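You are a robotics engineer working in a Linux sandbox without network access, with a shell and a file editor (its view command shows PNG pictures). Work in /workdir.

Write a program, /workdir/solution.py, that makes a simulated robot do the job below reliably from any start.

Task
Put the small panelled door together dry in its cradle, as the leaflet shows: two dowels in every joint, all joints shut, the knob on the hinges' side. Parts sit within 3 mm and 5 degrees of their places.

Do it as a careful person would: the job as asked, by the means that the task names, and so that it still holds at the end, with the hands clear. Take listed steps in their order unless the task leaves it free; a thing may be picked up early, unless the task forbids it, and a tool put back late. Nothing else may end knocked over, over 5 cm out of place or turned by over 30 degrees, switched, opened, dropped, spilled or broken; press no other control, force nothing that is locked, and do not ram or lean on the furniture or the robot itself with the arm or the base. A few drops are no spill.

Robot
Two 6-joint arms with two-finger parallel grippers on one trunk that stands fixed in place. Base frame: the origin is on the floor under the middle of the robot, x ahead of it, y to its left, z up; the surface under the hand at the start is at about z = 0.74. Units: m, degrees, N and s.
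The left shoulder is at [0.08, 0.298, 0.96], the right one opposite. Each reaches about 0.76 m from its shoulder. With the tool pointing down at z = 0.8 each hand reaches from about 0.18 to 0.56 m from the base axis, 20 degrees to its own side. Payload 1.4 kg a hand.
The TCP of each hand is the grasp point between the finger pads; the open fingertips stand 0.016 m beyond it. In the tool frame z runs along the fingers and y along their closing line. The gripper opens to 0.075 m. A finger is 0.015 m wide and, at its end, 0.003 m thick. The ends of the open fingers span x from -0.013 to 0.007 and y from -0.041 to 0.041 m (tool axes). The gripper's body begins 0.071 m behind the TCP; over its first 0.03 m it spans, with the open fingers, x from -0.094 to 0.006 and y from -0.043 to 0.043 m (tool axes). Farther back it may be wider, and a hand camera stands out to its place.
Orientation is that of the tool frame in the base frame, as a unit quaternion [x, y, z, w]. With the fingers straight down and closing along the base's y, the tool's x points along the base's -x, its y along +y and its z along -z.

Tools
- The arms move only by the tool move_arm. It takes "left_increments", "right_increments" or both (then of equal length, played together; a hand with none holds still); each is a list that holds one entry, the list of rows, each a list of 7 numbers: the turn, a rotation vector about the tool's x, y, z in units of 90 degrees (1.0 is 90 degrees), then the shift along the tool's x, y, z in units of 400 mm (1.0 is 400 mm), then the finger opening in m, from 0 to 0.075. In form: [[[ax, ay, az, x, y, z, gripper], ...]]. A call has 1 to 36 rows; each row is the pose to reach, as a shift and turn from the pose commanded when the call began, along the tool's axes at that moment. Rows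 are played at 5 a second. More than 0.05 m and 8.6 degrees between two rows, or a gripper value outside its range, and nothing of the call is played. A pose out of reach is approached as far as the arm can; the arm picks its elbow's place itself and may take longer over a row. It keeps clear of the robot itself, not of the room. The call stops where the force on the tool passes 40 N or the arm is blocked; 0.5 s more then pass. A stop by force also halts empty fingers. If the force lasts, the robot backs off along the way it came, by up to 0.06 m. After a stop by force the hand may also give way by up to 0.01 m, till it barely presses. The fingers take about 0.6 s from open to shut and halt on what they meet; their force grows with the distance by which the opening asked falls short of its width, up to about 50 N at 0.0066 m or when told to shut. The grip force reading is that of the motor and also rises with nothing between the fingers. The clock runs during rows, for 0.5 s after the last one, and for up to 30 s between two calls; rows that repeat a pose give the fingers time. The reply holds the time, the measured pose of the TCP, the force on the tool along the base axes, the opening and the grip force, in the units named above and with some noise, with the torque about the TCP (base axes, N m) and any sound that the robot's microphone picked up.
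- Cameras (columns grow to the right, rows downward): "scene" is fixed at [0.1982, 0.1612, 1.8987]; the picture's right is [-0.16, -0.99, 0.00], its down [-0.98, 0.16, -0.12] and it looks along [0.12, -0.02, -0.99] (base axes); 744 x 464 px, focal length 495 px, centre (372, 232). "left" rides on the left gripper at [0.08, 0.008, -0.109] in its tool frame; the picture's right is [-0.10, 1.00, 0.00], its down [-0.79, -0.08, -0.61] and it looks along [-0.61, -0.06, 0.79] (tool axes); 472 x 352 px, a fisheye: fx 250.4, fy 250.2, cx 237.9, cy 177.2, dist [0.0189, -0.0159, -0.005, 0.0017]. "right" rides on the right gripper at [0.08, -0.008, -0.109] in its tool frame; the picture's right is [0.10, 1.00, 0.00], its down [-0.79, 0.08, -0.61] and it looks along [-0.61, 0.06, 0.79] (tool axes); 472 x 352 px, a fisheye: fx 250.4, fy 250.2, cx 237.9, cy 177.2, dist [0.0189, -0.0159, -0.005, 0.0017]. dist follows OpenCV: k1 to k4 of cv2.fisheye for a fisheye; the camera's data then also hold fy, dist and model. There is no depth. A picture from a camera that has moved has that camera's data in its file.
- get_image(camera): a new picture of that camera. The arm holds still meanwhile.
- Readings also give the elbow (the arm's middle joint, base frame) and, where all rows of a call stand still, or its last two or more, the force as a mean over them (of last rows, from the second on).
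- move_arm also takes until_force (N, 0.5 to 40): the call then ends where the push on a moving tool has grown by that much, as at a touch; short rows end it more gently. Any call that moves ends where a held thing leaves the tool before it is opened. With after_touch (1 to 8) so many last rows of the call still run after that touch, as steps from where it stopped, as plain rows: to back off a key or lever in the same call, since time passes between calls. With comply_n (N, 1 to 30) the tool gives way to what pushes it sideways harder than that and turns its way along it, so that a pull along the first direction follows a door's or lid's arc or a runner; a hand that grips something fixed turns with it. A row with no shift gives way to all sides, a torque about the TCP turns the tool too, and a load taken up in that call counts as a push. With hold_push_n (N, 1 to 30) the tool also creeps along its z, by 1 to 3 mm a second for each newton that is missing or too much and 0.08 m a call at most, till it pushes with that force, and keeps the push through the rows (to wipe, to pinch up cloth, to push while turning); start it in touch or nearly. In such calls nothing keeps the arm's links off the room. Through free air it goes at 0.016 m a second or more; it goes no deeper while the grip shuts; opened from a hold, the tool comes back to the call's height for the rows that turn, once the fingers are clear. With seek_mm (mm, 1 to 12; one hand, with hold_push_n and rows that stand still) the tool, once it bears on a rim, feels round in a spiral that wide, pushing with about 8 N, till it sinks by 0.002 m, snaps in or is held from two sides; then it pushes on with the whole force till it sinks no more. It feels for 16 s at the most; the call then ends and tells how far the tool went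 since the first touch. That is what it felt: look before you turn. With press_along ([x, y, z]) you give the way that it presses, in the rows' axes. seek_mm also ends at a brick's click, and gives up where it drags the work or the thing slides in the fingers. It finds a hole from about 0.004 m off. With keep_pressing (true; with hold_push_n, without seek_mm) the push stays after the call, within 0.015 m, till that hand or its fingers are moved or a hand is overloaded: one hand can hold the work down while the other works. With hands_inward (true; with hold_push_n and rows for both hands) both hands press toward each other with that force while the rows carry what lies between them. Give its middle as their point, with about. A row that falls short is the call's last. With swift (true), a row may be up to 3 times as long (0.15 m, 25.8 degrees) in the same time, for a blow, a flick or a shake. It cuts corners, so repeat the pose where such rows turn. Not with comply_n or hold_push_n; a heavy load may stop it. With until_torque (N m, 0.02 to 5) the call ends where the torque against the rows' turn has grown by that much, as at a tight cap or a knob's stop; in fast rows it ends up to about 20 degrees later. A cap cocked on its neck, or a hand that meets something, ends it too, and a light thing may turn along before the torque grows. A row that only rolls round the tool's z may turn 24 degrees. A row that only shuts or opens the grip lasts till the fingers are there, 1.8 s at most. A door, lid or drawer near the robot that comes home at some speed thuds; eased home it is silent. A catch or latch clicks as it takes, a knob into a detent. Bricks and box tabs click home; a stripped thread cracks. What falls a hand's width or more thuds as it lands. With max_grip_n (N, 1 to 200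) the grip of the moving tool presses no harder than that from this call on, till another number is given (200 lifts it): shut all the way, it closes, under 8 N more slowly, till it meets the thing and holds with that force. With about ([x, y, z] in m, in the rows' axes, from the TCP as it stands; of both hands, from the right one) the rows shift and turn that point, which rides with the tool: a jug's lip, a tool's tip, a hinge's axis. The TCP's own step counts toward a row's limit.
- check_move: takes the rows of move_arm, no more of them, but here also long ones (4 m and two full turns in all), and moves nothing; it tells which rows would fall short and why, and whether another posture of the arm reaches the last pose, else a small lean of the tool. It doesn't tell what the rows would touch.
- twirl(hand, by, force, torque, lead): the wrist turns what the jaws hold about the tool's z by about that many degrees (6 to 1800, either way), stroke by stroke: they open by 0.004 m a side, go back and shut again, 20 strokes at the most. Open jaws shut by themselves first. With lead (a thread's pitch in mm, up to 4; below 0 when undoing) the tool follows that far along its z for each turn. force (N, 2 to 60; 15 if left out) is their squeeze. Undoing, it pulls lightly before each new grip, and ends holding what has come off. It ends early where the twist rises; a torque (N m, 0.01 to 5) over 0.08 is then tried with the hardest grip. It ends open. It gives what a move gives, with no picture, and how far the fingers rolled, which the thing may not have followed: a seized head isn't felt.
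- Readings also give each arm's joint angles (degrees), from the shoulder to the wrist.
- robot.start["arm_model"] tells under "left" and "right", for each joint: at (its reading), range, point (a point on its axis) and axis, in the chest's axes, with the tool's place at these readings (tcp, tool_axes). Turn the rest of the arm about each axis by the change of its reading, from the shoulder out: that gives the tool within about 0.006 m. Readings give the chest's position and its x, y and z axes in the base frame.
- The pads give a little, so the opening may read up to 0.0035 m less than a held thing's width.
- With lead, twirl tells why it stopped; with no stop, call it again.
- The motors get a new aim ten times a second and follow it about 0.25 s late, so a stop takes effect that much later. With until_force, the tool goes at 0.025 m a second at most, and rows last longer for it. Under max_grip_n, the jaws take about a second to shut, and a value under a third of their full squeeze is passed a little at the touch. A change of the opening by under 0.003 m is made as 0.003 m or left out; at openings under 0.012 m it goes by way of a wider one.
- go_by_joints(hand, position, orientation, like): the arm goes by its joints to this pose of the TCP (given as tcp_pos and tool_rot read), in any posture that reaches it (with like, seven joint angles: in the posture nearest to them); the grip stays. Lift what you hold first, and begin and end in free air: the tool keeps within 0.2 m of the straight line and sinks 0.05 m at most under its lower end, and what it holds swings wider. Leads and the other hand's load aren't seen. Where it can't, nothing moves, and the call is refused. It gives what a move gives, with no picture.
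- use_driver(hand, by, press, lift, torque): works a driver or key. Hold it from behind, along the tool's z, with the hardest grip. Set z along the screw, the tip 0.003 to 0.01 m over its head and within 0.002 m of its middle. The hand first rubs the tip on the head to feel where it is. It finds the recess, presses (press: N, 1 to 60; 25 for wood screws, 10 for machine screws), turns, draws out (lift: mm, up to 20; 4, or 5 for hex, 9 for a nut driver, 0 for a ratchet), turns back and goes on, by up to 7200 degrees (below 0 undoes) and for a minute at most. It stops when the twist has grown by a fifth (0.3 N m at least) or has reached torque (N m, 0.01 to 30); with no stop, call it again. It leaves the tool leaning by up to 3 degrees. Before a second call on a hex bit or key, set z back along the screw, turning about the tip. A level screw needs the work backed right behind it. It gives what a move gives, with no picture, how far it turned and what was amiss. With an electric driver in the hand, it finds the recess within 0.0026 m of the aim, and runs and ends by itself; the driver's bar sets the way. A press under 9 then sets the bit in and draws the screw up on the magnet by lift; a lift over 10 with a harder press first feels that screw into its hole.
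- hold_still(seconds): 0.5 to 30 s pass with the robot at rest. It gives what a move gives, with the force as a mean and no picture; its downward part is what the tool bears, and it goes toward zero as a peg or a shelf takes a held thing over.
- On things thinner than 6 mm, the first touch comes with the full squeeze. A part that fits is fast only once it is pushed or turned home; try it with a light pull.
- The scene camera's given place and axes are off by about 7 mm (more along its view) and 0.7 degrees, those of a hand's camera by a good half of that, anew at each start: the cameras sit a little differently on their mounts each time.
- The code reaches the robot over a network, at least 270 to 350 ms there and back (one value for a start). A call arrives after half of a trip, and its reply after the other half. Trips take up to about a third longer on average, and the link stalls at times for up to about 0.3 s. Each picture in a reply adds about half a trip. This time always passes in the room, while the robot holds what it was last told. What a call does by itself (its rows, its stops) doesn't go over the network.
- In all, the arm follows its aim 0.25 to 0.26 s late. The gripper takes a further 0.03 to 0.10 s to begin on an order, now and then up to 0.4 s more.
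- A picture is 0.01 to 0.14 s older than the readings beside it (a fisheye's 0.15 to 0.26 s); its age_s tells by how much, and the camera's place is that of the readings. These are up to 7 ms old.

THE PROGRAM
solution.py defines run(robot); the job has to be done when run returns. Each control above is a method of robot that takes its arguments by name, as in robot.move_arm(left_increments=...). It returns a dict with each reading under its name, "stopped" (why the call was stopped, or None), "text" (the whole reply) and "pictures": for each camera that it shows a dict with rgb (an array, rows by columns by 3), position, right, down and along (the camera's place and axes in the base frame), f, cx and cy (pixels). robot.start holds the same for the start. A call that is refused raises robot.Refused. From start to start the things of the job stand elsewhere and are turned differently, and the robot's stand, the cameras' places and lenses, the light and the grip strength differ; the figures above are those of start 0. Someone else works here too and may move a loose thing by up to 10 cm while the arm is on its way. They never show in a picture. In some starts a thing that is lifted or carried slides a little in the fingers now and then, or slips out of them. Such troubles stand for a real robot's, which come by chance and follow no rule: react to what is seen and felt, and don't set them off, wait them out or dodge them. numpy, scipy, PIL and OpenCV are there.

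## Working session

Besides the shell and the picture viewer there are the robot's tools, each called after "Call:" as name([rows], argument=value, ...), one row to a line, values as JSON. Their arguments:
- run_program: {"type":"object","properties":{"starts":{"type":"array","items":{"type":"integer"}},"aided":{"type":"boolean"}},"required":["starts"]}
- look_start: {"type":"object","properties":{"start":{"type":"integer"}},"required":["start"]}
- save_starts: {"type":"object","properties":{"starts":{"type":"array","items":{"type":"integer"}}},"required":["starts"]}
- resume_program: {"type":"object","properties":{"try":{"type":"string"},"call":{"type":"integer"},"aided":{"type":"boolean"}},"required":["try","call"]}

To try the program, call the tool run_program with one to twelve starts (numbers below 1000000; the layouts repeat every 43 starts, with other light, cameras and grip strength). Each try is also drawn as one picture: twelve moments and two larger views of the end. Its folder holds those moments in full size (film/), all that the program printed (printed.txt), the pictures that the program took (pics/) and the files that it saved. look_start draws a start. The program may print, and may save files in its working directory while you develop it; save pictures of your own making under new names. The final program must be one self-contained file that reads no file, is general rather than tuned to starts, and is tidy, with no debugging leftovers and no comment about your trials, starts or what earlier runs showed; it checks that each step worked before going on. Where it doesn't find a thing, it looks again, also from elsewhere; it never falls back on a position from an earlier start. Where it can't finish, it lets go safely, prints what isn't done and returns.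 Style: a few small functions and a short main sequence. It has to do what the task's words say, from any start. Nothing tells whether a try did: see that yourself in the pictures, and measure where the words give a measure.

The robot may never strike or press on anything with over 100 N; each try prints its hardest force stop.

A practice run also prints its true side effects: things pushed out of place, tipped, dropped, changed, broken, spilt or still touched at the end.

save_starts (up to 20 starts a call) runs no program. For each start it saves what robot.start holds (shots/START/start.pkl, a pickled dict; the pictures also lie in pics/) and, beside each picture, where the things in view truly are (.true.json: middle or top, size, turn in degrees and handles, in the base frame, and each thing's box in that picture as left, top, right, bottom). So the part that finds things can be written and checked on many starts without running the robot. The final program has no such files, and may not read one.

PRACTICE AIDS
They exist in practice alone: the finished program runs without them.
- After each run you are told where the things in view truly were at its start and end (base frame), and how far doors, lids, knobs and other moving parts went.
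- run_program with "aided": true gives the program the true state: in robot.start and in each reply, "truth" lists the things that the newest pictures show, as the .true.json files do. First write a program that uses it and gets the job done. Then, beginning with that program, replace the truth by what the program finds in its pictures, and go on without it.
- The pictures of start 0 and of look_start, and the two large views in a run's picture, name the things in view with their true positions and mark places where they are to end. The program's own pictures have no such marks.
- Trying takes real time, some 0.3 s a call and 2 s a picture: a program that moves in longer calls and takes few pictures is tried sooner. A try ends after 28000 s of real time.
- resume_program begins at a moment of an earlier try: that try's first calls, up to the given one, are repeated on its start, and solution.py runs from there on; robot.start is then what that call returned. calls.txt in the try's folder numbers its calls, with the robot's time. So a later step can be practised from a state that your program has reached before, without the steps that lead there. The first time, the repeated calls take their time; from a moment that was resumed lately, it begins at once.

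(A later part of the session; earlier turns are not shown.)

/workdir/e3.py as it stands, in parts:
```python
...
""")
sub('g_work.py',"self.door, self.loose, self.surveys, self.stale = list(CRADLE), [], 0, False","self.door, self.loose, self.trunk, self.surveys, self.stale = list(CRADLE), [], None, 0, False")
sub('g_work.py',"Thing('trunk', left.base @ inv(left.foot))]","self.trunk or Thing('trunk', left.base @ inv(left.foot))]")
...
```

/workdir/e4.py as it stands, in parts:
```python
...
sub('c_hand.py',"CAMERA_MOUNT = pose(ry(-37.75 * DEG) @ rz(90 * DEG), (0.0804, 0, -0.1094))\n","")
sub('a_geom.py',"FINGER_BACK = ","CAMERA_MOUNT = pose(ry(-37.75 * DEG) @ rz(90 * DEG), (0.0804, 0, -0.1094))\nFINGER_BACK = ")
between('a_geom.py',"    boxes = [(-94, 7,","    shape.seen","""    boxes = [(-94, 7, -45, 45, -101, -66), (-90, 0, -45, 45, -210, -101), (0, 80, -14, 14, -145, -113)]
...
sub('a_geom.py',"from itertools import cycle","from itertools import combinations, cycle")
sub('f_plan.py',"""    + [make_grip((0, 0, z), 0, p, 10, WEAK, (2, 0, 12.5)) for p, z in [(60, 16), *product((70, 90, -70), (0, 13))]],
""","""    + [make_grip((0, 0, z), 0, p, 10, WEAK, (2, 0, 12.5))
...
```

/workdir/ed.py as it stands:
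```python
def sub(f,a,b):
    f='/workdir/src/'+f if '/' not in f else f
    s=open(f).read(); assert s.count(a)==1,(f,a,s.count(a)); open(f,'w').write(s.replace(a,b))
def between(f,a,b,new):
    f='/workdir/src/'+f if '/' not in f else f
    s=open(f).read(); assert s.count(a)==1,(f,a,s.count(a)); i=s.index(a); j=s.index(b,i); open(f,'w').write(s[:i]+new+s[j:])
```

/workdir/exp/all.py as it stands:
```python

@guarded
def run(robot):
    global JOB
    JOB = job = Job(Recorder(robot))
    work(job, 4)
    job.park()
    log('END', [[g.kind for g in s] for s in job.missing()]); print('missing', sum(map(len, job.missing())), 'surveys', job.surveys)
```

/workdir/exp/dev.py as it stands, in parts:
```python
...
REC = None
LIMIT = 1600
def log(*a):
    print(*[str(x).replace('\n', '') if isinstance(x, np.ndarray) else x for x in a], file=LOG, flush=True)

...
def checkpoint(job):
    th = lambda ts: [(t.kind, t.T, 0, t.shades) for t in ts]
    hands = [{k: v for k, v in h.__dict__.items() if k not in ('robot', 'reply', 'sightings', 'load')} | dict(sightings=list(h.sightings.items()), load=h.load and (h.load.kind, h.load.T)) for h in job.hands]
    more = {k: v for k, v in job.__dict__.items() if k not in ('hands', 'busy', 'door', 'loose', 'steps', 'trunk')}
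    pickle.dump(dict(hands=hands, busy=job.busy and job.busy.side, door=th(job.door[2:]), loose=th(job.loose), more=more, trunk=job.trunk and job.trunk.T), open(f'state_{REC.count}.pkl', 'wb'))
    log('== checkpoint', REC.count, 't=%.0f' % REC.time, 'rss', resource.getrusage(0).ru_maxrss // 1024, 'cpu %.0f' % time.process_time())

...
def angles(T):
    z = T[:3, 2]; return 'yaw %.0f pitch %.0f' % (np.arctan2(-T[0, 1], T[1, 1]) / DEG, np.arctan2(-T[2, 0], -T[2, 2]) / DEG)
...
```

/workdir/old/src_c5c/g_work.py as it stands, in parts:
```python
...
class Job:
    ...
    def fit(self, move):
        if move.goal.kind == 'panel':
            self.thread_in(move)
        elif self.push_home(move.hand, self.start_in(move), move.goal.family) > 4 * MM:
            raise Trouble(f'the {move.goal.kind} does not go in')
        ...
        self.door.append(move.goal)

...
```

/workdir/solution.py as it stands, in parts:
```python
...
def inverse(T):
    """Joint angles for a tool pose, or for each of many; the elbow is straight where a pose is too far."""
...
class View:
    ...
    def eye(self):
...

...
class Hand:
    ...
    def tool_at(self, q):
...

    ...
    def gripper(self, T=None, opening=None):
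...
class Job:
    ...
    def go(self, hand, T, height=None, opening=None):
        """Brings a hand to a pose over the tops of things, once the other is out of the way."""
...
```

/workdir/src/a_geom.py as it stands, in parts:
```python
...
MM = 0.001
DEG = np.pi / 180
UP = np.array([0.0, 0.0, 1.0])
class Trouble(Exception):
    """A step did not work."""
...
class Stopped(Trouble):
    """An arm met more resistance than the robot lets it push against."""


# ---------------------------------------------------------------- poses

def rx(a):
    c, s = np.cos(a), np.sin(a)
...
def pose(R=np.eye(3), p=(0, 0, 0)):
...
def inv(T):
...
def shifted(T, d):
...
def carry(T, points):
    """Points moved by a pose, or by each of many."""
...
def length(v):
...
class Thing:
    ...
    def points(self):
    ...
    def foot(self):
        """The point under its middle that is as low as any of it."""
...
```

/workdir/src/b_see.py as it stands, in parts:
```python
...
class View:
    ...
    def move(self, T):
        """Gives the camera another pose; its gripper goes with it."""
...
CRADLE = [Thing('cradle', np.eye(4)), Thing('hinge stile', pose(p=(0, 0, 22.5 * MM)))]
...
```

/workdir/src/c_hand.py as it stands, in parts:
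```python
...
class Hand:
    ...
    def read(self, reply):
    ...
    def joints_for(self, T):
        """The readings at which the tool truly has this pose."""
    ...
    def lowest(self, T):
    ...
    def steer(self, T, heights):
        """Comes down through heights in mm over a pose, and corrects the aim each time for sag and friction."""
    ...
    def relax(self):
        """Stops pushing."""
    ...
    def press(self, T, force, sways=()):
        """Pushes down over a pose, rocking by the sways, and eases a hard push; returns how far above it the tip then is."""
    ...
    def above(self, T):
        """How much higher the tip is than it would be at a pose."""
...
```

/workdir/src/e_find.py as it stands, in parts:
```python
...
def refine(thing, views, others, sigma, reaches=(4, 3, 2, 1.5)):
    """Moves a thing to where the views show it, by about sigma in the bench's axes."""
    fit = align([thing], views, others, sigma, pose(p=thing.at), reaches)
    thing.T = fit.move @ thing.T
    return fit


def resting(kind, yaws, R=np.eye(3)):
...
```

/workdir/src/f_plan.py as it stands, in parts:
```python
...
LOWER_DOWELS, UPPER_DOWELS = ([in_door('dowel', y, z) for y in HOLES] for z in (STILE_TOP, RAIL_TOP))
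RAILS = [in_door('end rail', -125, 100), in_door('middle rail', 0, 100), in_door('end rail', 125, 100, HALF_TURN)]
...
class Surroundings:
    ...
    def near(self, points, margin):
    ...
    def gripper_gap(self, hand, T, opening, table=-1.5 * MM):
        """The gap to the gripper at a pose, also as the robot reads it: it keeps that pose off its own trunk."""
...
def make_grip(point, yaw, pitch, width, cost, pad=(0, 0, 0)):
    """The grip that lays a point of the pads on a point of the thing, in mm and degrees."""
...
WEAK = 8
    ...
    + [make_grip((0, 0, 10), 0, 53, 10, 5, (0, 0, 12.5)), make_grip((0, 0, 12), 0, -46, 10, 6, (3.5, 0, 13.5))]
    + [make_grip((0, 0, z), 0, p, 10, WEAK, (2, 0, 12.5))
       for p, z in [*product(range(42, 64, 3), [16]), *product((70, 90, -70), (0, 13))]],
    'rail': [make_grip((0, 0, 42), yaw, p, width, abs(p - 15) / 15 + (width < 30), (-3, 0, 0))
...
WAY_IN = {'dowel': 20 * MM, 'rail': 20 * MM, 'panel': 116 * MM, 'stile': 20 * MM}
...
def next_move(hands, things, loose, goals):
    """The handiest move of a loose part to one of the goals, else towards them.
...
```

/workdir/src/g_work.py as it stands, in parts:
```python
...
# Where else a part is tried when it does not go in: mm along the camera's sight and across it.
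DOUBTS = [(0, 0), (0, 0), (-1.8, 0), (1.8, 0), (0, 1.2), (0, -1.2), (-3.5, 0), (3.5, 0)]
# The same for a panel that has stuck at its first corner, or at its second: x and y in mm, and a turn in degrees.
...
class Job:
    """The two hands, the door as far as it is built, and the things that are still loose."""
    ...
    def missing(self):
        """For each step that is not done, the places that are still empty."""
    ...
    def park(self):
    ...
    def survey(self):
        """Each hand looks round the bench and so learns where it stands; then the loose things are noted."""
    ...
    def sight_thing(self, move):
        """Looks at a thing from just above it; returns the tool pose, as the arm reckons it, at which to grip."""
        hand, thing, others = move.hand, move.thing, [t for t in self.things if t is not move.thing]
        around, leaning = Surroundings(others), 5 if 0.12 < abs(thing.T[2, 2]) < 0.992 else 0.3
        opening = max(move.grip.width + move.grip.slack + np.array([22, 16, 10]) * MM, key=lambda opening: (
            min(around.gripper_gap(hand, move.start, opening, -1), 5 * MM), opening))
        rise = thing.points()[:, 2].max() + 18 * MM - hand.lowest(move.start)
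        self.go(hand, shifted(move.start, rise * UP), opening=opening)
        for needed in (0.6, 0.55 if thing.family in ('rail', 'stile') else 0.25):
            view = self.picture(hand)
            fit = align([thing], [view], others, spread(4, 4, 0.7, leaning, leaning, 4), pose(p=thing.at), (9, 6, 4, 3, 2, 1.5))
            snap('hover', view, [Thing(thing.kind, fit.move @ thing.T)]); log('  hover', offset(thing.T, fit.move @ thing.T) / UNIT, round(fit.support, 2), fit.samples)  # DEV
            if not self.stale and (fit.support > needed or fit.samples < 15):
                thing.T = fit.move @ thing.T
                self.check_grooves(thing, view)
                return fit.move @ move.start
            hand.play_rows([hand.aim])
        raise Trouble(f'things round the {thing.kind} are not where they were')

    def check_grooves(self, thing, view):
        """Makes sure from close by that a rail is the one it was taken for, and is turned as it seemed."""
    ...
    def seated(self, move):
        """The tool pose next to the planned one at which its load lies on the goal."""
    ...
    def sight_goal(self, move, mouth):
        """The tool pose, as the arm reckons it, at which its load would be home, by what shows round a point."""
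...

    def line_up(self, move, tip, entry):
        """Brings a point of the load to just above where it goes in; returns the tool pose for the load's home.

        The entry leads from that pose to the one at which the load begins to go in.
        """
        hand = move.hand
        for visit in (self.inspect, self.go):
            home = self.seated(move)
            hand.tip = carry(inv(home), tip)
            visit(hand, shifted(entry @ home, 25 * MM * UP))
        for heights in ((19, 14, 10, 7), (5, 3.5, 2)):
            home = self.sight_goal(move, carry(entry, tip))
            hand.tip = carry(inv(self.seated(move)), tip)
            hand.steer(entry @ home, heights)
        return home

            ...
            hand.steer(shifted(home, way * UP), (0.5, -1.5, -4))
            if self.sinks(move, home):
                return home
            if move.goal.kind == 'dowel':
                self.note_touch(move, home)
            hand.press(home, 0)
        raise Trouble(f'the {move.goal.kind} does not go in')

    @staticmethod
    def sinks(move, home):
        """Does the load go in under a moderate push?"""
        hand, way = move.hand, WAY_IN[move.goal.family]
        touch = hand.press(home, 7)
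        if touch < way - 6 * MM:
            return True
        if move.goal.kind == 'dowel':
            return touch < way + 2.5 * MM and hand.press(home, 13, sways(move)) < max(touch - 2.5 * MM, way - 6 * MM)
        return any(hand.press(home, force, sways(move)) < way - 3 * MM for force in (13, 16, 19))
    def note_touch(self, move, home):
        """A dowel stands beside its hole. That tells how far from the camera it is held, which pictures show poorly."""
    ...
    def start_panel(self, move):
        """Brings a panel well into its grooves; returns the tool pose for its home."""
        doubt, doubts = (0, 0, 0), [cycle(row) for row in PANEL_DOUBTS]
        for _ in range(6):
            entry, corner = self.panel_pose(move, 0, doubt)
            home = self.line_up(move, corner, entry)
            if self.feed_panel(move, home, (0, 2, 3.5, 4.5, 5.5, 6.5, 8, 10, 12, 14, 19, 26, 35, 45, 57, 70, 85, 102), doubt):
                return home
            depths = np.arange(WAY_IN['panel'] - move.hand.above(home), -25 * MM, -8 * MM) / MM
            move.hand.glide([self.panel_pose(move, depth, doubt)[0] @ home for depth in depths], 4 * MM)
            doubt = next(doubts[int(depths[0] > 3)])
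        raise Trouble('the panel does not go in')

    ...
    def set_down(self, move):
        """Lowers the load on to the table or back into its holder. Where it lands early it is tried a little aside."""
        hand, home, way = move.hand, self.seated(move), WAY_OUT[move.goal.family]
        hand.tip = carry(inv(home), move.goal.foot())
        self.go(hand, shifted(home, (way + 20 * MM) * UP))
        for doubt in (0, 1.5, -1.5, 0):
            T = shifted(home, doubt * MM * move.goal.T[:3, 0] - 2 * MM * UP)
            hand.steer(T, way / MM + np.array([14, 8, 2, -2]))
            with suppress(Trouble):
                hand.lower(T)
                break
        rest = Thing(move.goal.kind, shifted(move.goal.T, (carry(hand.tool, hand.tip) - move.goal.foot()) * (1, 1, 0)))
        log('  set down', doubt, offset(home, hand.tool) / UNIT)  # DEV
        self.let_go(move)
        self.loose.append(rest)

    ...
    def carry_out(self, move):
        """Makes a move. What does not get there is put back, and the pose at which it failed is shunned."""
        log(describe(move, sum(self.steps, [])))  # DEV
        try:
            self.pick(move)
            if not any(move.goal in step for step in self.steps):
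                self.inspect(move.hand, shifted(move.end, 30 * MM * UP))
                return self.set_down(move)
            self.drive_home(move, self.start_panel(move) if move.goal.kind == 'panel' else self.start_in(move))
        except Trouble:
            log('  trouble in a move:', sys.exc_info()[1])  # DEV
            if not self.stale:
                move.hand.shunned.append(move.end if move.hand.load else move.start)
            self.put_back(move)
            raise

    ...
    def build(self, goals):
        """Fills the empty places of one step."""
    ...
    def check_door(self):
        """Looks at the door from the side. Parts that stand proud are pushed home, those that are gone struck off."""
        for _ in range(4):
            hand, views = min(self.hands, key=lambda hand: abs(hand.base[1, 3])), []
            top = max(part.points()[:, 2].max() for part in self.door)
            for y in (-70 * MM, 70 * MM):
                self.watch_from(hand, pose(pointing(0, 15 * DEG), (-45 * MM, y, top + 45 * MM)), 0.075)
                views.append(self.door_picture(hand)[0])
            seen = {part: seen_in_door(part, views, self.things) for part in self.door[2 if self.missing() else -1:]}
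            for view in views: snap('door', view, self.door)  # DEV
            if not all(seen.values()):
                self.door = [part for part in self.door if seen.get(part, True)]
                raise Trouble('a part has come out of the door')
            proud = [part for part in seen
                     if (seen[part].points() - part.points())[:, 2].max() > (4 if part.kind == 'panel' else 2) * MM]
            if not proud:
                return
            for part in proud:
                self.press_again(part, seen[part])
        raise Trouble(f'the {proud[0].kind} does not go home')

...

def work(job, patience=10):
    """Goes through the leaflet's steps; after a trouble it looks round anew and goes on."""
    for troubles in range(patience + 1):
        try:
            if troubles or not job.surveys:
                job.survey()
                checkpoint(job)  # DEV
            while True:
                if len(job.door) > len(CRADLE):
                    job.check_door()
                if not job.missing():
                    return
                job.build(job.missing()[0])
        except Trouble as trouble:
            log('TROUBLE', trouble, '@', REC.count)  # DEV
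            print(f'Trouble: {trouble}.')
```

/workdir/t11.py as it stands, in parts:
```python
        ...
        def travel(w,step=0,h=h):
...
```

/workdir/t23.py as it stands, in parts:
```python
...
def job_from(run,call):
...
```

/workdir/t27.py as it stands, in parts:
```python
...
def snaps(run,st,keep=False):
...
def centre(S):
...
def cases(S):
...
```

```bash
cd /workdir; export OMP_NUM_THREADS=1; cat > t58.py <<'E'
from t27 import *
R=[]
for d in sorted(glob.glob('runs/044_start*')+glob.glob('runs/042_start*')):
    run,st=d.split('/')[1].split('_start')
    try: S=snaps(run,st); c=centre(S)
    except Exception as e: continue
    if np.isnan(c).any(): continue
    for i,p in cases(S):
        ray=p/norm(p); row=[((inv(S[k]['view']['T'])@S[k]['things'][-1][1])[:3,3]-p)@ray*1000 for k in (i+1,i+2,i+3,i+5)]
        G=S[i+4]['view']['gripper'][0]; G0=S[i+1]['view']['gripper'][0]
        # believed place on the table when gripped, against truth before
        T=S[i]['things'][0][1]; ds=[np.array(t['centre'])-c for t in S[i]['truth'] if t['name']=='fluted dowel']
        dd=min(ds,key=lambda d:norm(d-T[:3,3])) if ds else np.full(3,np.nan)
        across=G0[:3,1]*(1,1,0); across/=norm(across); fwd=np.cross(across,[0,0,1.])
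        R.append([round(np.degrees(np.arctan2(-G[2,0],-G[2,2]))),*row,(dd-T[:3,3])@fwd*1000,(dd-T[:3,3])[2]*1000,abs(T[2,2]),T[2,3]*1000])
R=np.array(R)
np.set_printoptions(precision=2)
for lo,hi in ((-60,-30),(-10,14),(14,26),(26,38),(38,48),(48,60)):
    k=(R[:,0]>=lo)&(R[:,0]<hi)&(abs(R[:,5])<8); print(lo,hi,k.sum(),R[k,1:7].mean(0),R[k,1:7].std(0))
for name,k in (('rack',R[:,8]>24),('table',(R[:,8]<24)&(R[:,7]>.9)),('lying',R[:,7]<.9)):
    k=k&(R[:,0]>14)&(R[:,0]<38); print(name,k.sum(),R[k,0].mean().round(),R[k,1:7].mean(0),R[k,1:7].std(0))
E
python t58.py 2>&1 | grep -v "Warn\|ret"
```

```text
  k=k&(R[:,0]>14)&(R[:,0]<38); print(name,k.sum(),R[k,0].mean().round(),R[k,1:7].mean(0),R[k,1:7].std(0))
  arrmean = um.true_divide(arrmean, div, out=arrmean,
-60 -30 2 [-0.04 -0.28 -0.29 -0.3   0.09 -0.03] [0.43 0.18 0.18 0.18 0.36 0.03]
-10 14 16 [-0.57 -0.72 -0.75 -0.73  0.15 -0.37] [0.53 0.46 0.47 0.48 0.61 0.41]
14 26 120 [-0.53 -0.82 -0.83 -0.82 -0.01 -0.48] [0.88 0.79 0.79 0.78 1.31 0.38]
26 38 43 [-1.38 -1.64 -1.67 -1.67  0.97 -0.97] [1.33 1.09 1.08 1.06 1.35 0.45]
38 48 24 [-1.81 -1.91 -1.92 -1.93  1.95 -1.01] [1.31 1.17 1.16 1.14 1.39 0.62]
48 60 6 [-2.66 -2.53 -2.53 -2.53  2.61 -0.73] [1.15 1.06 1.05 1.05 1.22 0.82]
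rack 7 23.0 [-0.16 -0.49 -0.52 -0.51  0.41 -0.36] [0.64 0.42 0.4  0.39 0.57 0.13]
table 158 24.0 [-0.78 -1.06 -1.07 -1.06  0.15 -0.32] [1.09 0.96 0.96 0.95 7.45 2.72]
lying 0 nan [nan nan nan nan nan nan] [nan nan nan nan nan nan]
```

```bash
cd /workdir; export OMP_NUM_THREADS=1; cat > t59.py <<'E'
from t27 import *
import warnings; warnings.simplefilter('ignore')
R=[]
for d in sorted(glob.glob('runs/044_start*')+glob.glob('runs/042_start*')):
    run,st=d.split('/')[1].split('_start')
    try: S=snaps(run,st); c=centre(S)
    except Exception as e: continue
    if np.isnan(c).any(): continue
    for i,p in cases(S):
        ray=p/norm(p); err=((inv(S[i+5]['view']['T'])@S[i+5]['things'][-1][1])[:3,3]-p)@ray*1000
        G=S[i+4]['view']['gripper'][0]; T=S[i]['things'][0][1]; eye=S[i]['view']['T'][:3,3]; s=T[:3,3]-eye; s/=norm(s)
        R.append([round(np.degrees(np.arctan2(-G[2,0],-G[2,2]))),err,T[2,3]*1000,s[2],abs(T[2,2]),int(st)])
R=np.array(R); np.set_printoptions(precision=2)
k=(abs(R[:,2]-20)<3)&(R[:,4]>.99); X=R[k]
print('n',k.sum(),'err',X[:,1].mean().round(2),X[:,1].std().round(2),'z',X[:,2].mean().round(2),X[:,2].std().round(2))
sl=(X[:,2]-20)/-X[:,3]
for name,A in (('slide',np.c_[np.ones(len(X)),sl]),('pitch',np.c_[np.ones(len(X)),X[:,0].clip(15)-15]),('both',np.c_[np.ones(len(X)),sl,X[:,0].clip(15)-15]),('dz',np.c_[np.ones(len(X)),X[:,2]-20]),('1/s',np.c_[np.ones(len(X)),1/-X[:,3]])):
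    w=np.linalg.lstsq(A,X[:,1],rcond=None)[0]; print(name,w,(X[:,1]-A@w).std().round(2))
for lo,hi in ((-60,14),(14,26),(26,38),(38,48),(48,60)):
    j=(X[:,0]>=lo)&(X[:,0]<hi); print(lo,j.sum(),'err %.2f+-%.2f'%(X[j,1].mean(),X[j,1].std()),'z %.2f+-%.2f'%(X[j,2].mean(),X[j,2].std()),'sight %.2f'%X[j,3].mean(),'after %.2f+-%.2f'%((X[j,1]+sl[j]).mean(),(X[j,1]+sl[j]).std()))
print(np.sort(R[~k,2]))
E
python t59.py; grep -n "def take_stock" -A75 src/e_find.py
```

```text
n 205 err -1.18 1.02 z 20.65 0.52
slide [-0.9  -0.28] 0.99
pitch [-0.63 -0.05] 0.91
both [-0.63 -0.   -0.05] 0.91
dz [-0.88 -0.46] 1.0
1/s [ 1.19 -1.61] 0.92
-60 17 err -0.71+-0.47 z 20.35+-0.41 sight -0.86 after -0.30+-0.67
14 115 err -0.82+-0.80 z 20.48+-0.38 sight -0.75 after -0.18+-0.83
26 43 err -1.72+-1.03 z 20.99+-0.44 sight -0.64 after -0.17+-1.23
38 24 err -1.93+-1.14 z 21.01+-0.62 sight -0.50 after 0.09+-1.94
48 6 err -2.53+-1.05 z 20.73+-0.82 sight -0.42 after -0.78+-2.80
[ 5.   26.18 26.31 26.33 26.36 26.46 26.62 29.3 ]
208:def take_stock(views, door, earlier):
209-    """The loose things that the views show. Dowels and rails known from earlier are first sought where they were."""
210-    space = Space(views, door)
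211-    for thing in (t for t in earlier if t.family in ('dowel', 'rail')):
212-        support, found = space.best_fit(thing.kind, thing.T)
213-        thing = replace(thing, T=found.T)
214-        gone = sum(view.misses(thing, space.known) for view in views) > 1
215-        log('    earlier', thing.kind, thing.at / MM, round(support, 2), gone)  # DEV
216-        if support > 0.55 and not gone and space.plausible(thing):
217-            space.add(thing)
218-    space.find('leaflet', resting('leaflet', range(-20, 21, 2)), 1)
219-    space.find('rack', resting('rack', range(0, 180, 3)), 1)
220-    for stile in space.find('knob stile', resting('knob stile', range(0, 360, 2)), 1):
221-        knobs = [carry(stile.T, [(side * 27 * MM, y * MM, 0) for y in (-5, 0, 5)]) for side in (-1, 1)]
222-        seen = [sum((sample(view.warmth, view.project(knob)) > 0.15) | ~view.clear(knob, []) for view in views) for knob in knobs]
223-        log('    knob', seen)  # DEV
224-        if seen[1].sum() > seen[0].sum():
225-            stile.T = stile.T @ HALF_TURN
226-    space.find('stand', resting('stand', range(0, 180, 3)), 1)
227-    for stand, side in product([t for t in space.known if t.kind == 'stand'], (-1, 1)):
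228-        if panel := panel_in(stand, side, space):
229-            space.add(panel)
230-    space.find('rail', resting('rail', range(0, 180, 10)), 3)
231-    space.find('rail', FALLEN_RAILS, 3)
232-    for rests, wood, support in ((UPRIGHT_DOWELS, 0.05, 0.55), (FALLEN_DOWELS, 0.45, 0.33), (UPRIGHT_DOWELS, 0.3, 0.55)):
233-        space.find('dowel', rests, 12, wood, support)
234-    loose = space.known[len(door):]
235-    for thing in loose:
236-        if thing.family == 'rail':
237-            note_grooves(thing, views, space.known)
238-        elif thing.kind == 'dowel':
239-            square_up(thing)
240-    name_rails([thing for thing in loose if thing.family == 'rail'], door)
241-    return loose
242-
243-
244-def seen_in_door(part, views, things):
245-    """A part of the door as the views show it: as it should be if they hardly show it, None if it is gone."""
246-    seen, pivot = Thing(part.kind, part.T), pose(p=part.at)
247-    others = [seen if t is part else t for t in things]
248-    view = max(views, key=lambda view: len(view.open_edges(seen, others)))
249-    edges = view.open_edges(seen, others)
250-    if len(edges) < 12:
251-        return seen
252-    rise, tilt = {'panel': (15, 0.2), 'stile': (10, 2)}.get(part.family, (5, 0.2))
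253-    move = search(view, edges, pivot, np.diag(spread(0, 0, rise, tilt, 0, 0))[2:4])
254-    sigma = spread(0.5, 0.5, 10, tilt, 0.2, 0.3)
255-    fit = max((align([seen], views, others, sigma, pivot, move=move) for move in (np.eye(4), move)),
256-              key=lambda fit: fit.support - 0.1 * (abs(fit.move[2, 3]) > 2 * MM))
257-    seen.T = fit.move @ seen.T
258-    log('  seen', part.kind, part.at[1:] / MM, round(move[2, 3] / MM, 1), offset(part.T, seen.T) / UNIT, round(fit.support, 2), fit.samples)  # DEV
259-    return seen if fit.support > 0.2 else None
```

```bash
cd /workdir; for k in "end rail" "middle rail" dowel panel "knob stile"; do echo "$k"; grep -h "^  seen $k" $(ls runs/04[24]_start*/log.txt | grep -v "113\|105\|121") | awk '{print $(NF-1), $NF}' | sort -n | head -7 | tr '\n' ';'; echo; done; cat ed.py
```

```text
end rail
0.62 262;0.62 506;0.64 263;0.64 337;0.64 509;0.65 335;0.65 336;
middle rail
0.54 332;0.54 343;0.54 346;0.54 347;0.55 340;0.55 342;0.55 343;
dowel
0.47 38;0.58 52;0.62 48;0.63 52;0.64 47;0.64 48;0.64 52;
panel
0.36 227;0.38 218;0.41 209;0.41 227;0.42 227;0.43 210;0.43 211;
knob stile
0.71 410;0.76 405;0.76 409;0.77 416;0.78 408;0.78 415;0.8 412;
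def sub(f,a,b):
    f='/workdir/src/'+f if '/' not in f else f
    s=open(f).read(); assert s.count(a)==1,(f,a,s.count(a)); open(f,'w').write(s.replace(a,b))
def between(f,a,b,new):
    f='/workdir/src/'+f if '/' not in f else f
    s=open(f).read(); assert s.count(a)==1,(f,a,s.count(a)); i=s.index(a); j=s.index(b,i); open(f,'w').write(s[:i]+new+s[j:])
```

```bash
cd /workdir; cat > e60.py <<'E'
from ed import *
sub('g_work.py',"DOUBTS = [(0, 0), (0, 0), (-1.8, 0), (1.8, 0), (0, 1.2), (0, -1.2), (-3.5, 0), (3.5, 0)]",
    "DOUBTS = [(0, 0), (0, 0), (-1.5, 0), (-1, 1.2), (-1, -1.2), (1.5, 0), (-3, 0), (1, 1.2), (1, -1.2), (3, 0)]")
between('g_work.py',"    def line_up(self","    @staticmethod\n    def sinks",'''    def bring_over(self, move, tip, entry):
        """Brings a point of the load over where it goes in. The entry leads from the load's home to that place."""
        for visit in (self.inspect, self.go):
            home = self.seated(move)
            move.hand.tip = carry(inv(home), tip)
            visit(move.hand, shifted(entry @ home, 25 * MM * UP))

    def line_up(self, move, tip, entry):
        """Comes down until that point is about to go in; returns the tool pose for the load's home."""
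        hand = move.hand
        for heights in ((19, 14, 10, 7), (5, 3.5, 2)):
            home = self.sight_goal(move, carry(entry, tip))
            hand.tip = carry(inv(self.seated(move)), tip)
            hand.steer(entry @ home, [height for height in heights if height < hand.above(entry @ home) / MM + 2])
        return home

    def start_in(self, move):
        """Sets the load on where it goes in, until a light push sinks it; returns the tool pose for its home.

        It may still drop in as the push ends, so it is lifted too little to pull the door apart.
        """
        hand, way, across = move.hand, WAY_IN[move.goal.family], move.end[:3, 1]
        for attempt, doubt in enumerate(DOUBTS):
            doubt = MM * np.array(doubt) @ [np.cross(across, UP), across]
            if attempt % 5 == 0 or hand.adrift:
                self.bring_over(move, move.goal.foot(), pose(p=way * UP))
            home = shifted(self.line_up(move, move.goal.foot(), pose(p=way * UP + doubt)), doubt)
            hand.steer(shifted(home, way * UP), (0.5, -1.5, -4))
            if self.sinks(move, home):
                return home
            if move.goal.kind == 'dowel':
                self.note_touch(move, home)
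            if hand.press(home, 0) < way and self.sinks(move, home):
                return home
            hand.relax()
            hand.travel([hand.near(shifted(home, (way + 16 * MM) * UP))], 8 * MM)
        raise Trouble(f'the {move.goal.kind} does not go in')

''')
sub('g_work.py',"""            home = self.line_up(move, corner, entry)
""","""            self.bring_over(move, corner, entry)
            home = self.line_up(move, corner, entry)
""")
sub('g_work.py',"""            min(around.gripper_gap(hand, move.start, opening, -1), 5 * MM), opening))""",
"""            min(5 * MM, *(around.gripper_gap(hand, shifted(move.start, z * UP), opening, -1) for z in (0, 0.035))), opening))""")
sub('g_work.py',"""                thing.T = fit.move @ thing.T
                self.check_grooves(thing, view)
                return fit.move @ move.start
""","""                correction = shifted(fit.move, farther_than_it_looks(thing, view))
                thing.T = correction @ thing.T
                self.check_grooves(thing, view)
                return correction @ move.start
""")
sub('e_find.py',"def seen_in_door(",'''def farther_than_it_looks(thing, view):
    """A dowel seems nearer than it is, the more so the flatter it is seen: this shift makes up for that."""
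    sight = (thing.at - view.eye) / length(thing.at - view.eye)
    return sight * min(0.5 / sight[2] ** 2, 3) * MM * (thing.kind == 'dowel')


def seen_in_door(''')
sub('e_find.py',"return seen if fit.support > 0.2 else None","return seen if fit.support > (0.2 if part.kind == 'panel' else 0.35) else None")
sub('f_plan.py',"""    + [make_grip((0, 0, z), 0, p, 10, WEAK, (2, 0, 12.5))
       for p, z in [*product(range(42, 64, 3), [16]), *product((70, 90, -70), (0, 13))]],""",
"""    + [make_grip((0, 0, 16), yaw, p, 10, WEAK, (2, 0, 12.5)) for yaw in (0, 5, 10) for p in range(42, 64, 3)]
    + [make_grip((0, 0, z), 0, p, 10, WEAK, (2, 0, 12.5)) for z in (0, 13) for p in (70, 90, -70)],""")
E
python e60.py && ./build.sh all && cat t11.py | head -50; cat build.sh lib.py | head -20
```

```text
# dry run of the planner and the routes on the true layouts
from t9 import *
import lib
def log(*a): pass
lib.log=log
def dry(st):
    bench=pose(p=(*B[st][:2,3],.74)); H=hands_for(st,bench); T=things_for(st,bench); t0=time.time()
    ks=[k for k in T if k.kind=='knob stile'][0]
    if (ks.T[0,0]>0)==(st in (3,5,11,12,14,30,37,39)): ks.T=ks.T@HALF_TURN
    ks.T[:3,3]+=ks.T[:3,0]*0.011
    for k in T:
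        if k.kind=='dowel': square_up(k)
    job=Job.__new__(Job); job.hands=H; job.door=list(CRADLE); job.loose=[k for k in T if k.kind!='hinge stile']; job.busy=None
    job.steps=[LOWER_DOWELS,RAILS,PANELS,UPPER_DOWELS,[in_door('knob stile',0,177.5)]]
    for h in H:
        h.q=h.aim=h.parked()
        def travel(w,step=0,h=h):
            if len(w): h.q=h.aim=w[-1]
        h.travel=travel
    out=[]
    for goals in map(list,job.steps):
        o=[]
        for n in range(14):
            goals=[g for g in goals if g not in job.door]
            if not goals: break
            while goals and sum(t.family==goals[0].family for t in job.loose)<len(goals): job.door.append(goals.pop(len(goals)//2))
            if not goals: break
            try:
                m=next_move(H,job.things,job.loose,goals); h=m.hand; tag='%s%s%.0f'%('' if m.goal in goals else '~'+m.thing.kind[0],h.side[0].upper(),m.cost)
                o.append(tag)
                if m.thing.kind in('panel','knob stile'): o[-1]+='(%s)'%desc(m)[6:].replace(' ','')
                h.gap=h.opening=0.03
                job.go(h,shifted(m.start,(m.thing.points()[:,2].max()+.018-h.lowest(m.start))*UP),opening=m.grip.width+m.grip.slack+.01)
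                h.q=h.near(m.start); h.gap=m.grip.width; h.opening=0; job.loose.remove(m.thing); h.load=Thing(m.thing.kind,inv(m.start)@m.thing.T@m.grip.tipping)
                home=job.seated(m); h.tip=carry(inv(home),m.goal.foot())
                job.go(h,shifted(home,(WAY_IN[m.goal.family]+.025)*UP))
                h.q=h.near(home); h.load=None; h.tip=np.zeros(3); h.gap=h.opening=m.grip.width+.008
                (job.door if m.goal in goals else job.loose).append(m.goal)
            except Trouble as e:
                o.append('!!'+str(e)+str([(t.at/MM).round().tolist() for t in job.loose if t.family==goals[0].family])+str([round(g.at[1]*1000) for g in goals])); job.door+=goals
                for h in H: h.load=None; h.tip=np.zeros(3); h.q=h.parked()
        out.append(' '.join(o))
    print('%2d %.2f %5.2f'%(st,*bench[:2,3]),' | '.join(out),'%.0fs'%(time.time()-t0),flush=True)
for st in map(int,sys.argv[1:]): dry(st)
#!/bin/sh
cd /workdir; cat src/[a-w]_*.py exp/dev.py exp/$1.py > solution.py; python -m py_compile solution.py
import glob,pickle,json,sys,time
for f in sorted(glob.glob('/workdir/src/[a-w]_*.py')): exec(compile(open(f).read(),f,'exec'))
np.set_printoptions(precision=2,suppress=True,linewidth=180)
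def save(name,ims,cols=2,s=1.0):
    ims=[cv2.resize(i,None,fx=s,fy=s,interpolation=cv2.INTER_CUBIC if s>=1 else cv2.INTER_AREA) for i in ims]
    H=max(i.shape[0] for i in ims); W=max(i.shape[1] for i in ims)
    ims=[cv2.copyMakeBorder(i,0,H-i.shape[0],0,W-i.shape[1],0) for i in ims]
    while len(ims)%cols: ims.append(ims[0]*0)
    cv2.imwrite('/workdir/v/'+name+'.png',np.vstack([np.hstack(ims[i:i+cols]) for i in range(0,len(ims),cols)])[...,::-1])
def mkview(d):
    v=View.__new__(View); v.__dict__=dict(d); v.gripper=d['gripper'] and Thing('gripper',*d['gripper']); return v
def overlay(v,things,s=2,col=(255,0,0),others=None):
    im=cv2.resize(v.rgb,None,fx=s,fy=s,interpolation=cv2.INTER_CUBIC)
    for t in things:
        e=v.open_edges(t,[o for o in (others or things) if o.kind!='gripper'])
        for u in v.project(carry(t.T,e[:,:3])): cv2.circle(im,tuple((((u+.5)*s-.5)*16).astype(int)),10,col,-1,shift=4)
    return im
UNIT=np.array([MM]*3+[DEG]*3)
```

```bash
cd /workdir; export OMP_NUM_THREADS=1; cat > t60.py <<'E'
from t45 import *
job=job_from('044_start89',368); t0=time.time()
m=next_move(job.hands,job.things,job.loose,RAILS); print(m.hand.side,m.thing.kind,m.thing.at/MM,angles(m.start),m.goal.at/MM,angles(m.end),m.cost,time.time()-t0)
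h=m.hand; rise = m.thing.points()[:, 2].max() + 18 * MM - h.lowest(m.start); print(rise,h.joints_for(m.start)/DEG,h.near(shifted(m.start,rise*UP))/DEG)
job=job_from('044_start89',75); t0=time.time()
m=next_move(job.hands,job.things,job.loose,LOWER_DOWELS); print(m.hand.side,m.thing.kind,m.thing.at/MM,angles(m.start),m.goal.at/MM,angles(m.end),m.cost,time.time()-t0)
E
python t60.py; sed -i 's/job.busy=None$/job.busy=None; job.trunk=None/' t11.py; timeout 500 python t11.py 3 9 2>&1 | cut -c1-400
```

```text
right dowel [139.03 -50.86  20.65] yaw 62 pitch 63 [-91.37 -64.13  20.  ] yaw 35 pitch 63 13.391550650375303 6.839782476425171
0.05450799775679347 [ 18.7   81.22 -54.46 -84.32  39.53  22.59] [ 18.69  75.65 -55.68 -77.54  39.54  22.6 ]
left dowel [-76.74  44.39  20.09] yaw -8 pitch 20 [  0. 114.  45.] yaw -15 pitch 20 3.228968892221576 2.8249948024749756
 3 0.55  0.07 R6 L3 R5 L3 L3 L3 | ~dL12 L5 L1 ~eL1 R2 | L15(p-40d15) L14(p+40d42) | L3 R5 L5 R8 | ~kR5(p-0d20) L6(p-30d20) 70s
 9 0.55  0.17 L5 L6 R9 L3 L3 R6 | L8 L4 ~eL10 L1 | L12(p-40d15) L15(p+24d55) | R6 L5 L9 ~dR1 L4 | L7(p+45d20) 31s
```

```bash
cd /workdir; cat > e61.py <<'E'
from ed import *
s=open('src/g_work.py').read()
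s=s[:s.index('def work(job')]+'''def work(job, patience=6):
    """Goes through the leaflet's steps; after a trouble it looks round anew, so many times a part. Did it finish?"""
    troubles = []
    while troubles.count(len(job.door)) < patience:
        try:
            job.survey()
            checkpoint(job)  # DEV
            job.check_door()
            while job.missing():
                job.build(job.missing()[0])
                job.check_door()
            return True
        except SETBACKS as trouble:
            log('TROUBLE', trouble, '@', REC.count, '' if isinstance(trouble, Trouble) else traceback.format_exc())  # DEV
            print(f'Trouble: {trouble}.')
            troubles.append(len(job.door))
    return False


def run(robot):
    job = Job(robot)
    finished = work(job)
    with suppress(*SETBACKS):
        job.park()
    left_out = ', '.join(goal.kind for step in job.missing() for goal in step)
    print('The door is together.' if finished else f'Not done: {left_out or "shutting the last joints"}.')
'''
open('src/g_work.py','w').write(s)
sub('g_work.py',"""        for _ in range(4):
            hand, views = min(""","""        if self.door == CRADLE:
            return
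        for _ in range(4):
            hand, views = min(""")
sub('g_work.py',"""        except Trouble:
            log('  trouble in a move""","""        except SETBACKS:
            log('  trouble in a move""")
sub('g_work.py',"""            with suppress(Trouble):
                hand.relax()""","""            with suppress(*SETBACKS):
                hand.relax()""")
sub('a_geom.py','''lets it push against."""
''','''lets it push against."""


# A fit that has too little to go by ends in a ValueError.
SETBACKS = Trouble, ValueError
''')
sub('exp/all.py','work(job, 4)','log("FINISHED", work(job, 3))')
E
python e61.py && ./build.sh all && grep -n "class Thing" -B2 -A12 src/a_geom.py; cat t33.py | head -40
```

```text
345-
346-@dataclass(eq=False)
347:class Thing:
348-    kind: str
349-    T: np.ndarray
350-    opening: int = 0
351-    shades: tuple = (0, 0)
352-
353-    @property
354-    def shape(self):
355-        return gripper_shape(self.opening) if self.kind == 'gripper' else SHAPES[self.kind]
356-
357-    @property
358-    def family(self):
359-        return self.kind.split()[-1]
from t19 import *
H,T,F,b=setup(0); h=H[0]
class Mock:
    Refused=KeyError
    def __init__(s): s.cmd=h.foot@forward(h.q); s.floor=-9
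    def reply(s):
        T=s.cmd
        if getattr(s,'stuck',None) is not None: T=s.stuck
        return {'left_tool_rot':Rotation.from_matrix(T[:3,:3]).as_quat(),'left_tcp_pos':T[:3,3],'left_opening':.009,'left_wrist_force':[0,0,0],'stopped':None}
    def move_arm(s,left_increments):
        rows=np.array(left_increments[0]); print('rows',len(rows))
        r=rows[-1]; s.cmd=s.cmd@twist(np.r_[r[3:6]*.4,r[:3]*90*DEG]); return s.reply()
    def go_by_joints(s,hand,position,orientation): s.cmd=pose(Rotation.from_quat(orientation).as_matrix(),position); return s.reply()
h.robot=m=Mock()
P=Planner(H[:1],F); dw=Thing('dowel',pose(p=(-.1,.1,.02))); mv=P.direct(dw,LOWER_DOWELS[3]); print(mv.hand.side)
h.go_by_joints(h.near(shifted(mv.start,.04*UP))); h.lower(mv.start)
h.load=Thing('dowel',inv(mv.start)@mv.thing.T); h.tip=carry(inv(mv.end),mv.goal.foot()); h.opening=0
h.go_by_joints(h.near(shifted(mv.end,.02*UP))); m.stuck=m.cmd
job=Job.__new__(Job)
print(job.sinks(mv,mv.end))
class V: pass
v=V(); v.gripper=h.gripper(shifted(h.tool,.002*UP)); v.eye=(v.gripper.T@h.camera)[:3,3]
job.door_picture=lambda hand:(v,None)
t0=h.load.T.copy(); job.note_touch(mv,mv.end); print((h.tool@h.load.T-h.tool@t0)[:3,3]/MM)
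job.push_home(mv,mv.end); m.stuck=None
h.give_up_aim(); h.regain_aim(); print(h.adrift)
```

```bash
cd /workdir; export OMP_NUM_THREADS=1; sed -i 's/^LIMIT = 1600/LIMIT = 1800/' exp/dev.py; ./build.sh all; python -m pyflakes solution.py 2>&1 | head; cat > t61.py <<'E'
exec(open('t33.py').read().split("job=Job.__new__")[0].replace("; print('rows',len(rows))",""))
job=Job.__new__(Job); job.hands=H; job.door=list(CRADLE); job.loose=[]; job.trunk=None; job.busy=None; job.stale=False
import lib
calls=[]
class V: pass
def dp(hand):
    v=V(); v.gripper=h.gripper(h.tool); v.eye=(v.gripper.T@h.camera)[:3,3]; return v,np.eye(4)
job.door_picture=dp; job.sight_goal=lambda move,mouth: job.seated(move); job.inspect=lambda hand,T: (calls.append('inspect'),job.go(hand,T))
m.stuck=None
orig=m.reply
def reply():
    T=m.cmd; tip=carry(h.tool_at(inverse(inv(h.foot)@T)),h.tip)
    if tip[2]<floor[0]: T=shifted(T,(floor[0]-tip[2])*UP)
    m.stuck=T if not h.strain.any() else m.stuck
    return orig()
floor=[.0445]; m.reply=reply
try: job.start_in(mv)
except Trouble as e: print('T',e,calls)
E
python t61.py 2>&1 | grep -v steer | tail -22 | cut -c1-150
```

```text
python3.13: No module named pyflakes
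  press 0 0 [-0.08  0.02 20.31] [0.   0.02 0.  ] [0 0 0]
  press 7 0 [ 1.93 -0.32 21.42] [-0.07 -0.4  -0.  ] [0 0 0]
  press 13 12 [ 2.22 -0.37 21.7 ] [-0.08 -0.46 -0.  ] [0 0 0]
  press 3 0 [ 0.76 -0.12 20.32] [-0.03 -0.16  0.  ] [0 0 0]
  touch [-2.14  0.66  0.32] -0.7 0.4
  press 0 0 [-0.08  0.02 20.29] [0.   0.02 0.  ] [0 0 0]
  press 7 0 [ 1.93 -0.32 21.45] [-0.07 -0.41 -0.  ] [0 0 0]
  press 13 12 [ 2.23 -0.37 21.73] [-0.08 -0.47 -0.  ] [0 0 0]
  press 3 0 [ 0.77 -0.12 20.33] [-0.03 -0.16  0.  ] [0 0 0]
  touch [2.04 0.78 0.33] -0.7 0.4
  press 0 0 [-0.08  0.02 20.31] [0.   0.02 0.  ] [0 0 0]
  press 7 0 [ 1.94 -0.34 21.45] [-0.07 -0.41 -0.  ] [0 0 0]
  press 13 12 [ 2.23 -0.39 21.74] [-0.08 -0.47 -0.  ] [0 0 0]
  press 3 0 [ 0.77 -0.14 20.33] [-0.03 -0.16 -0.  ] [0 0 0]
  touch [ 1.42 -1.56  0.33] -0.7 0.4
  press 0 0 [-0.08  0.   20.31] [ 0.    0.02 -0.  ] [0 0 0]
  press 7 0 [ 1.95 -0.33 21.47] [-0.07 -0.41 -0.  ] [0 0 0]
  press 13 12 [ 2.24 -0.38 21.76] [-0.08 -0.47 -0.  ] [0 0 0]
  press 3 0 [ 0.77 -0.13 20.34] [-0.03 -0.16  0.  ] [0 0 0]
  touch [ 3.67 -0.9   0.34] -0.7 0.4
  press 0 0 [-0.08  0.02 20.31] [0.   0.02 0.  ] [0 0 0]
T the dowel does not go in ['inspect', 'inspect']
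```

```bash
cd /workdir
rm -rf old/src_c12a; cp -r src old/src_c12a
```

```text
(no output)
```

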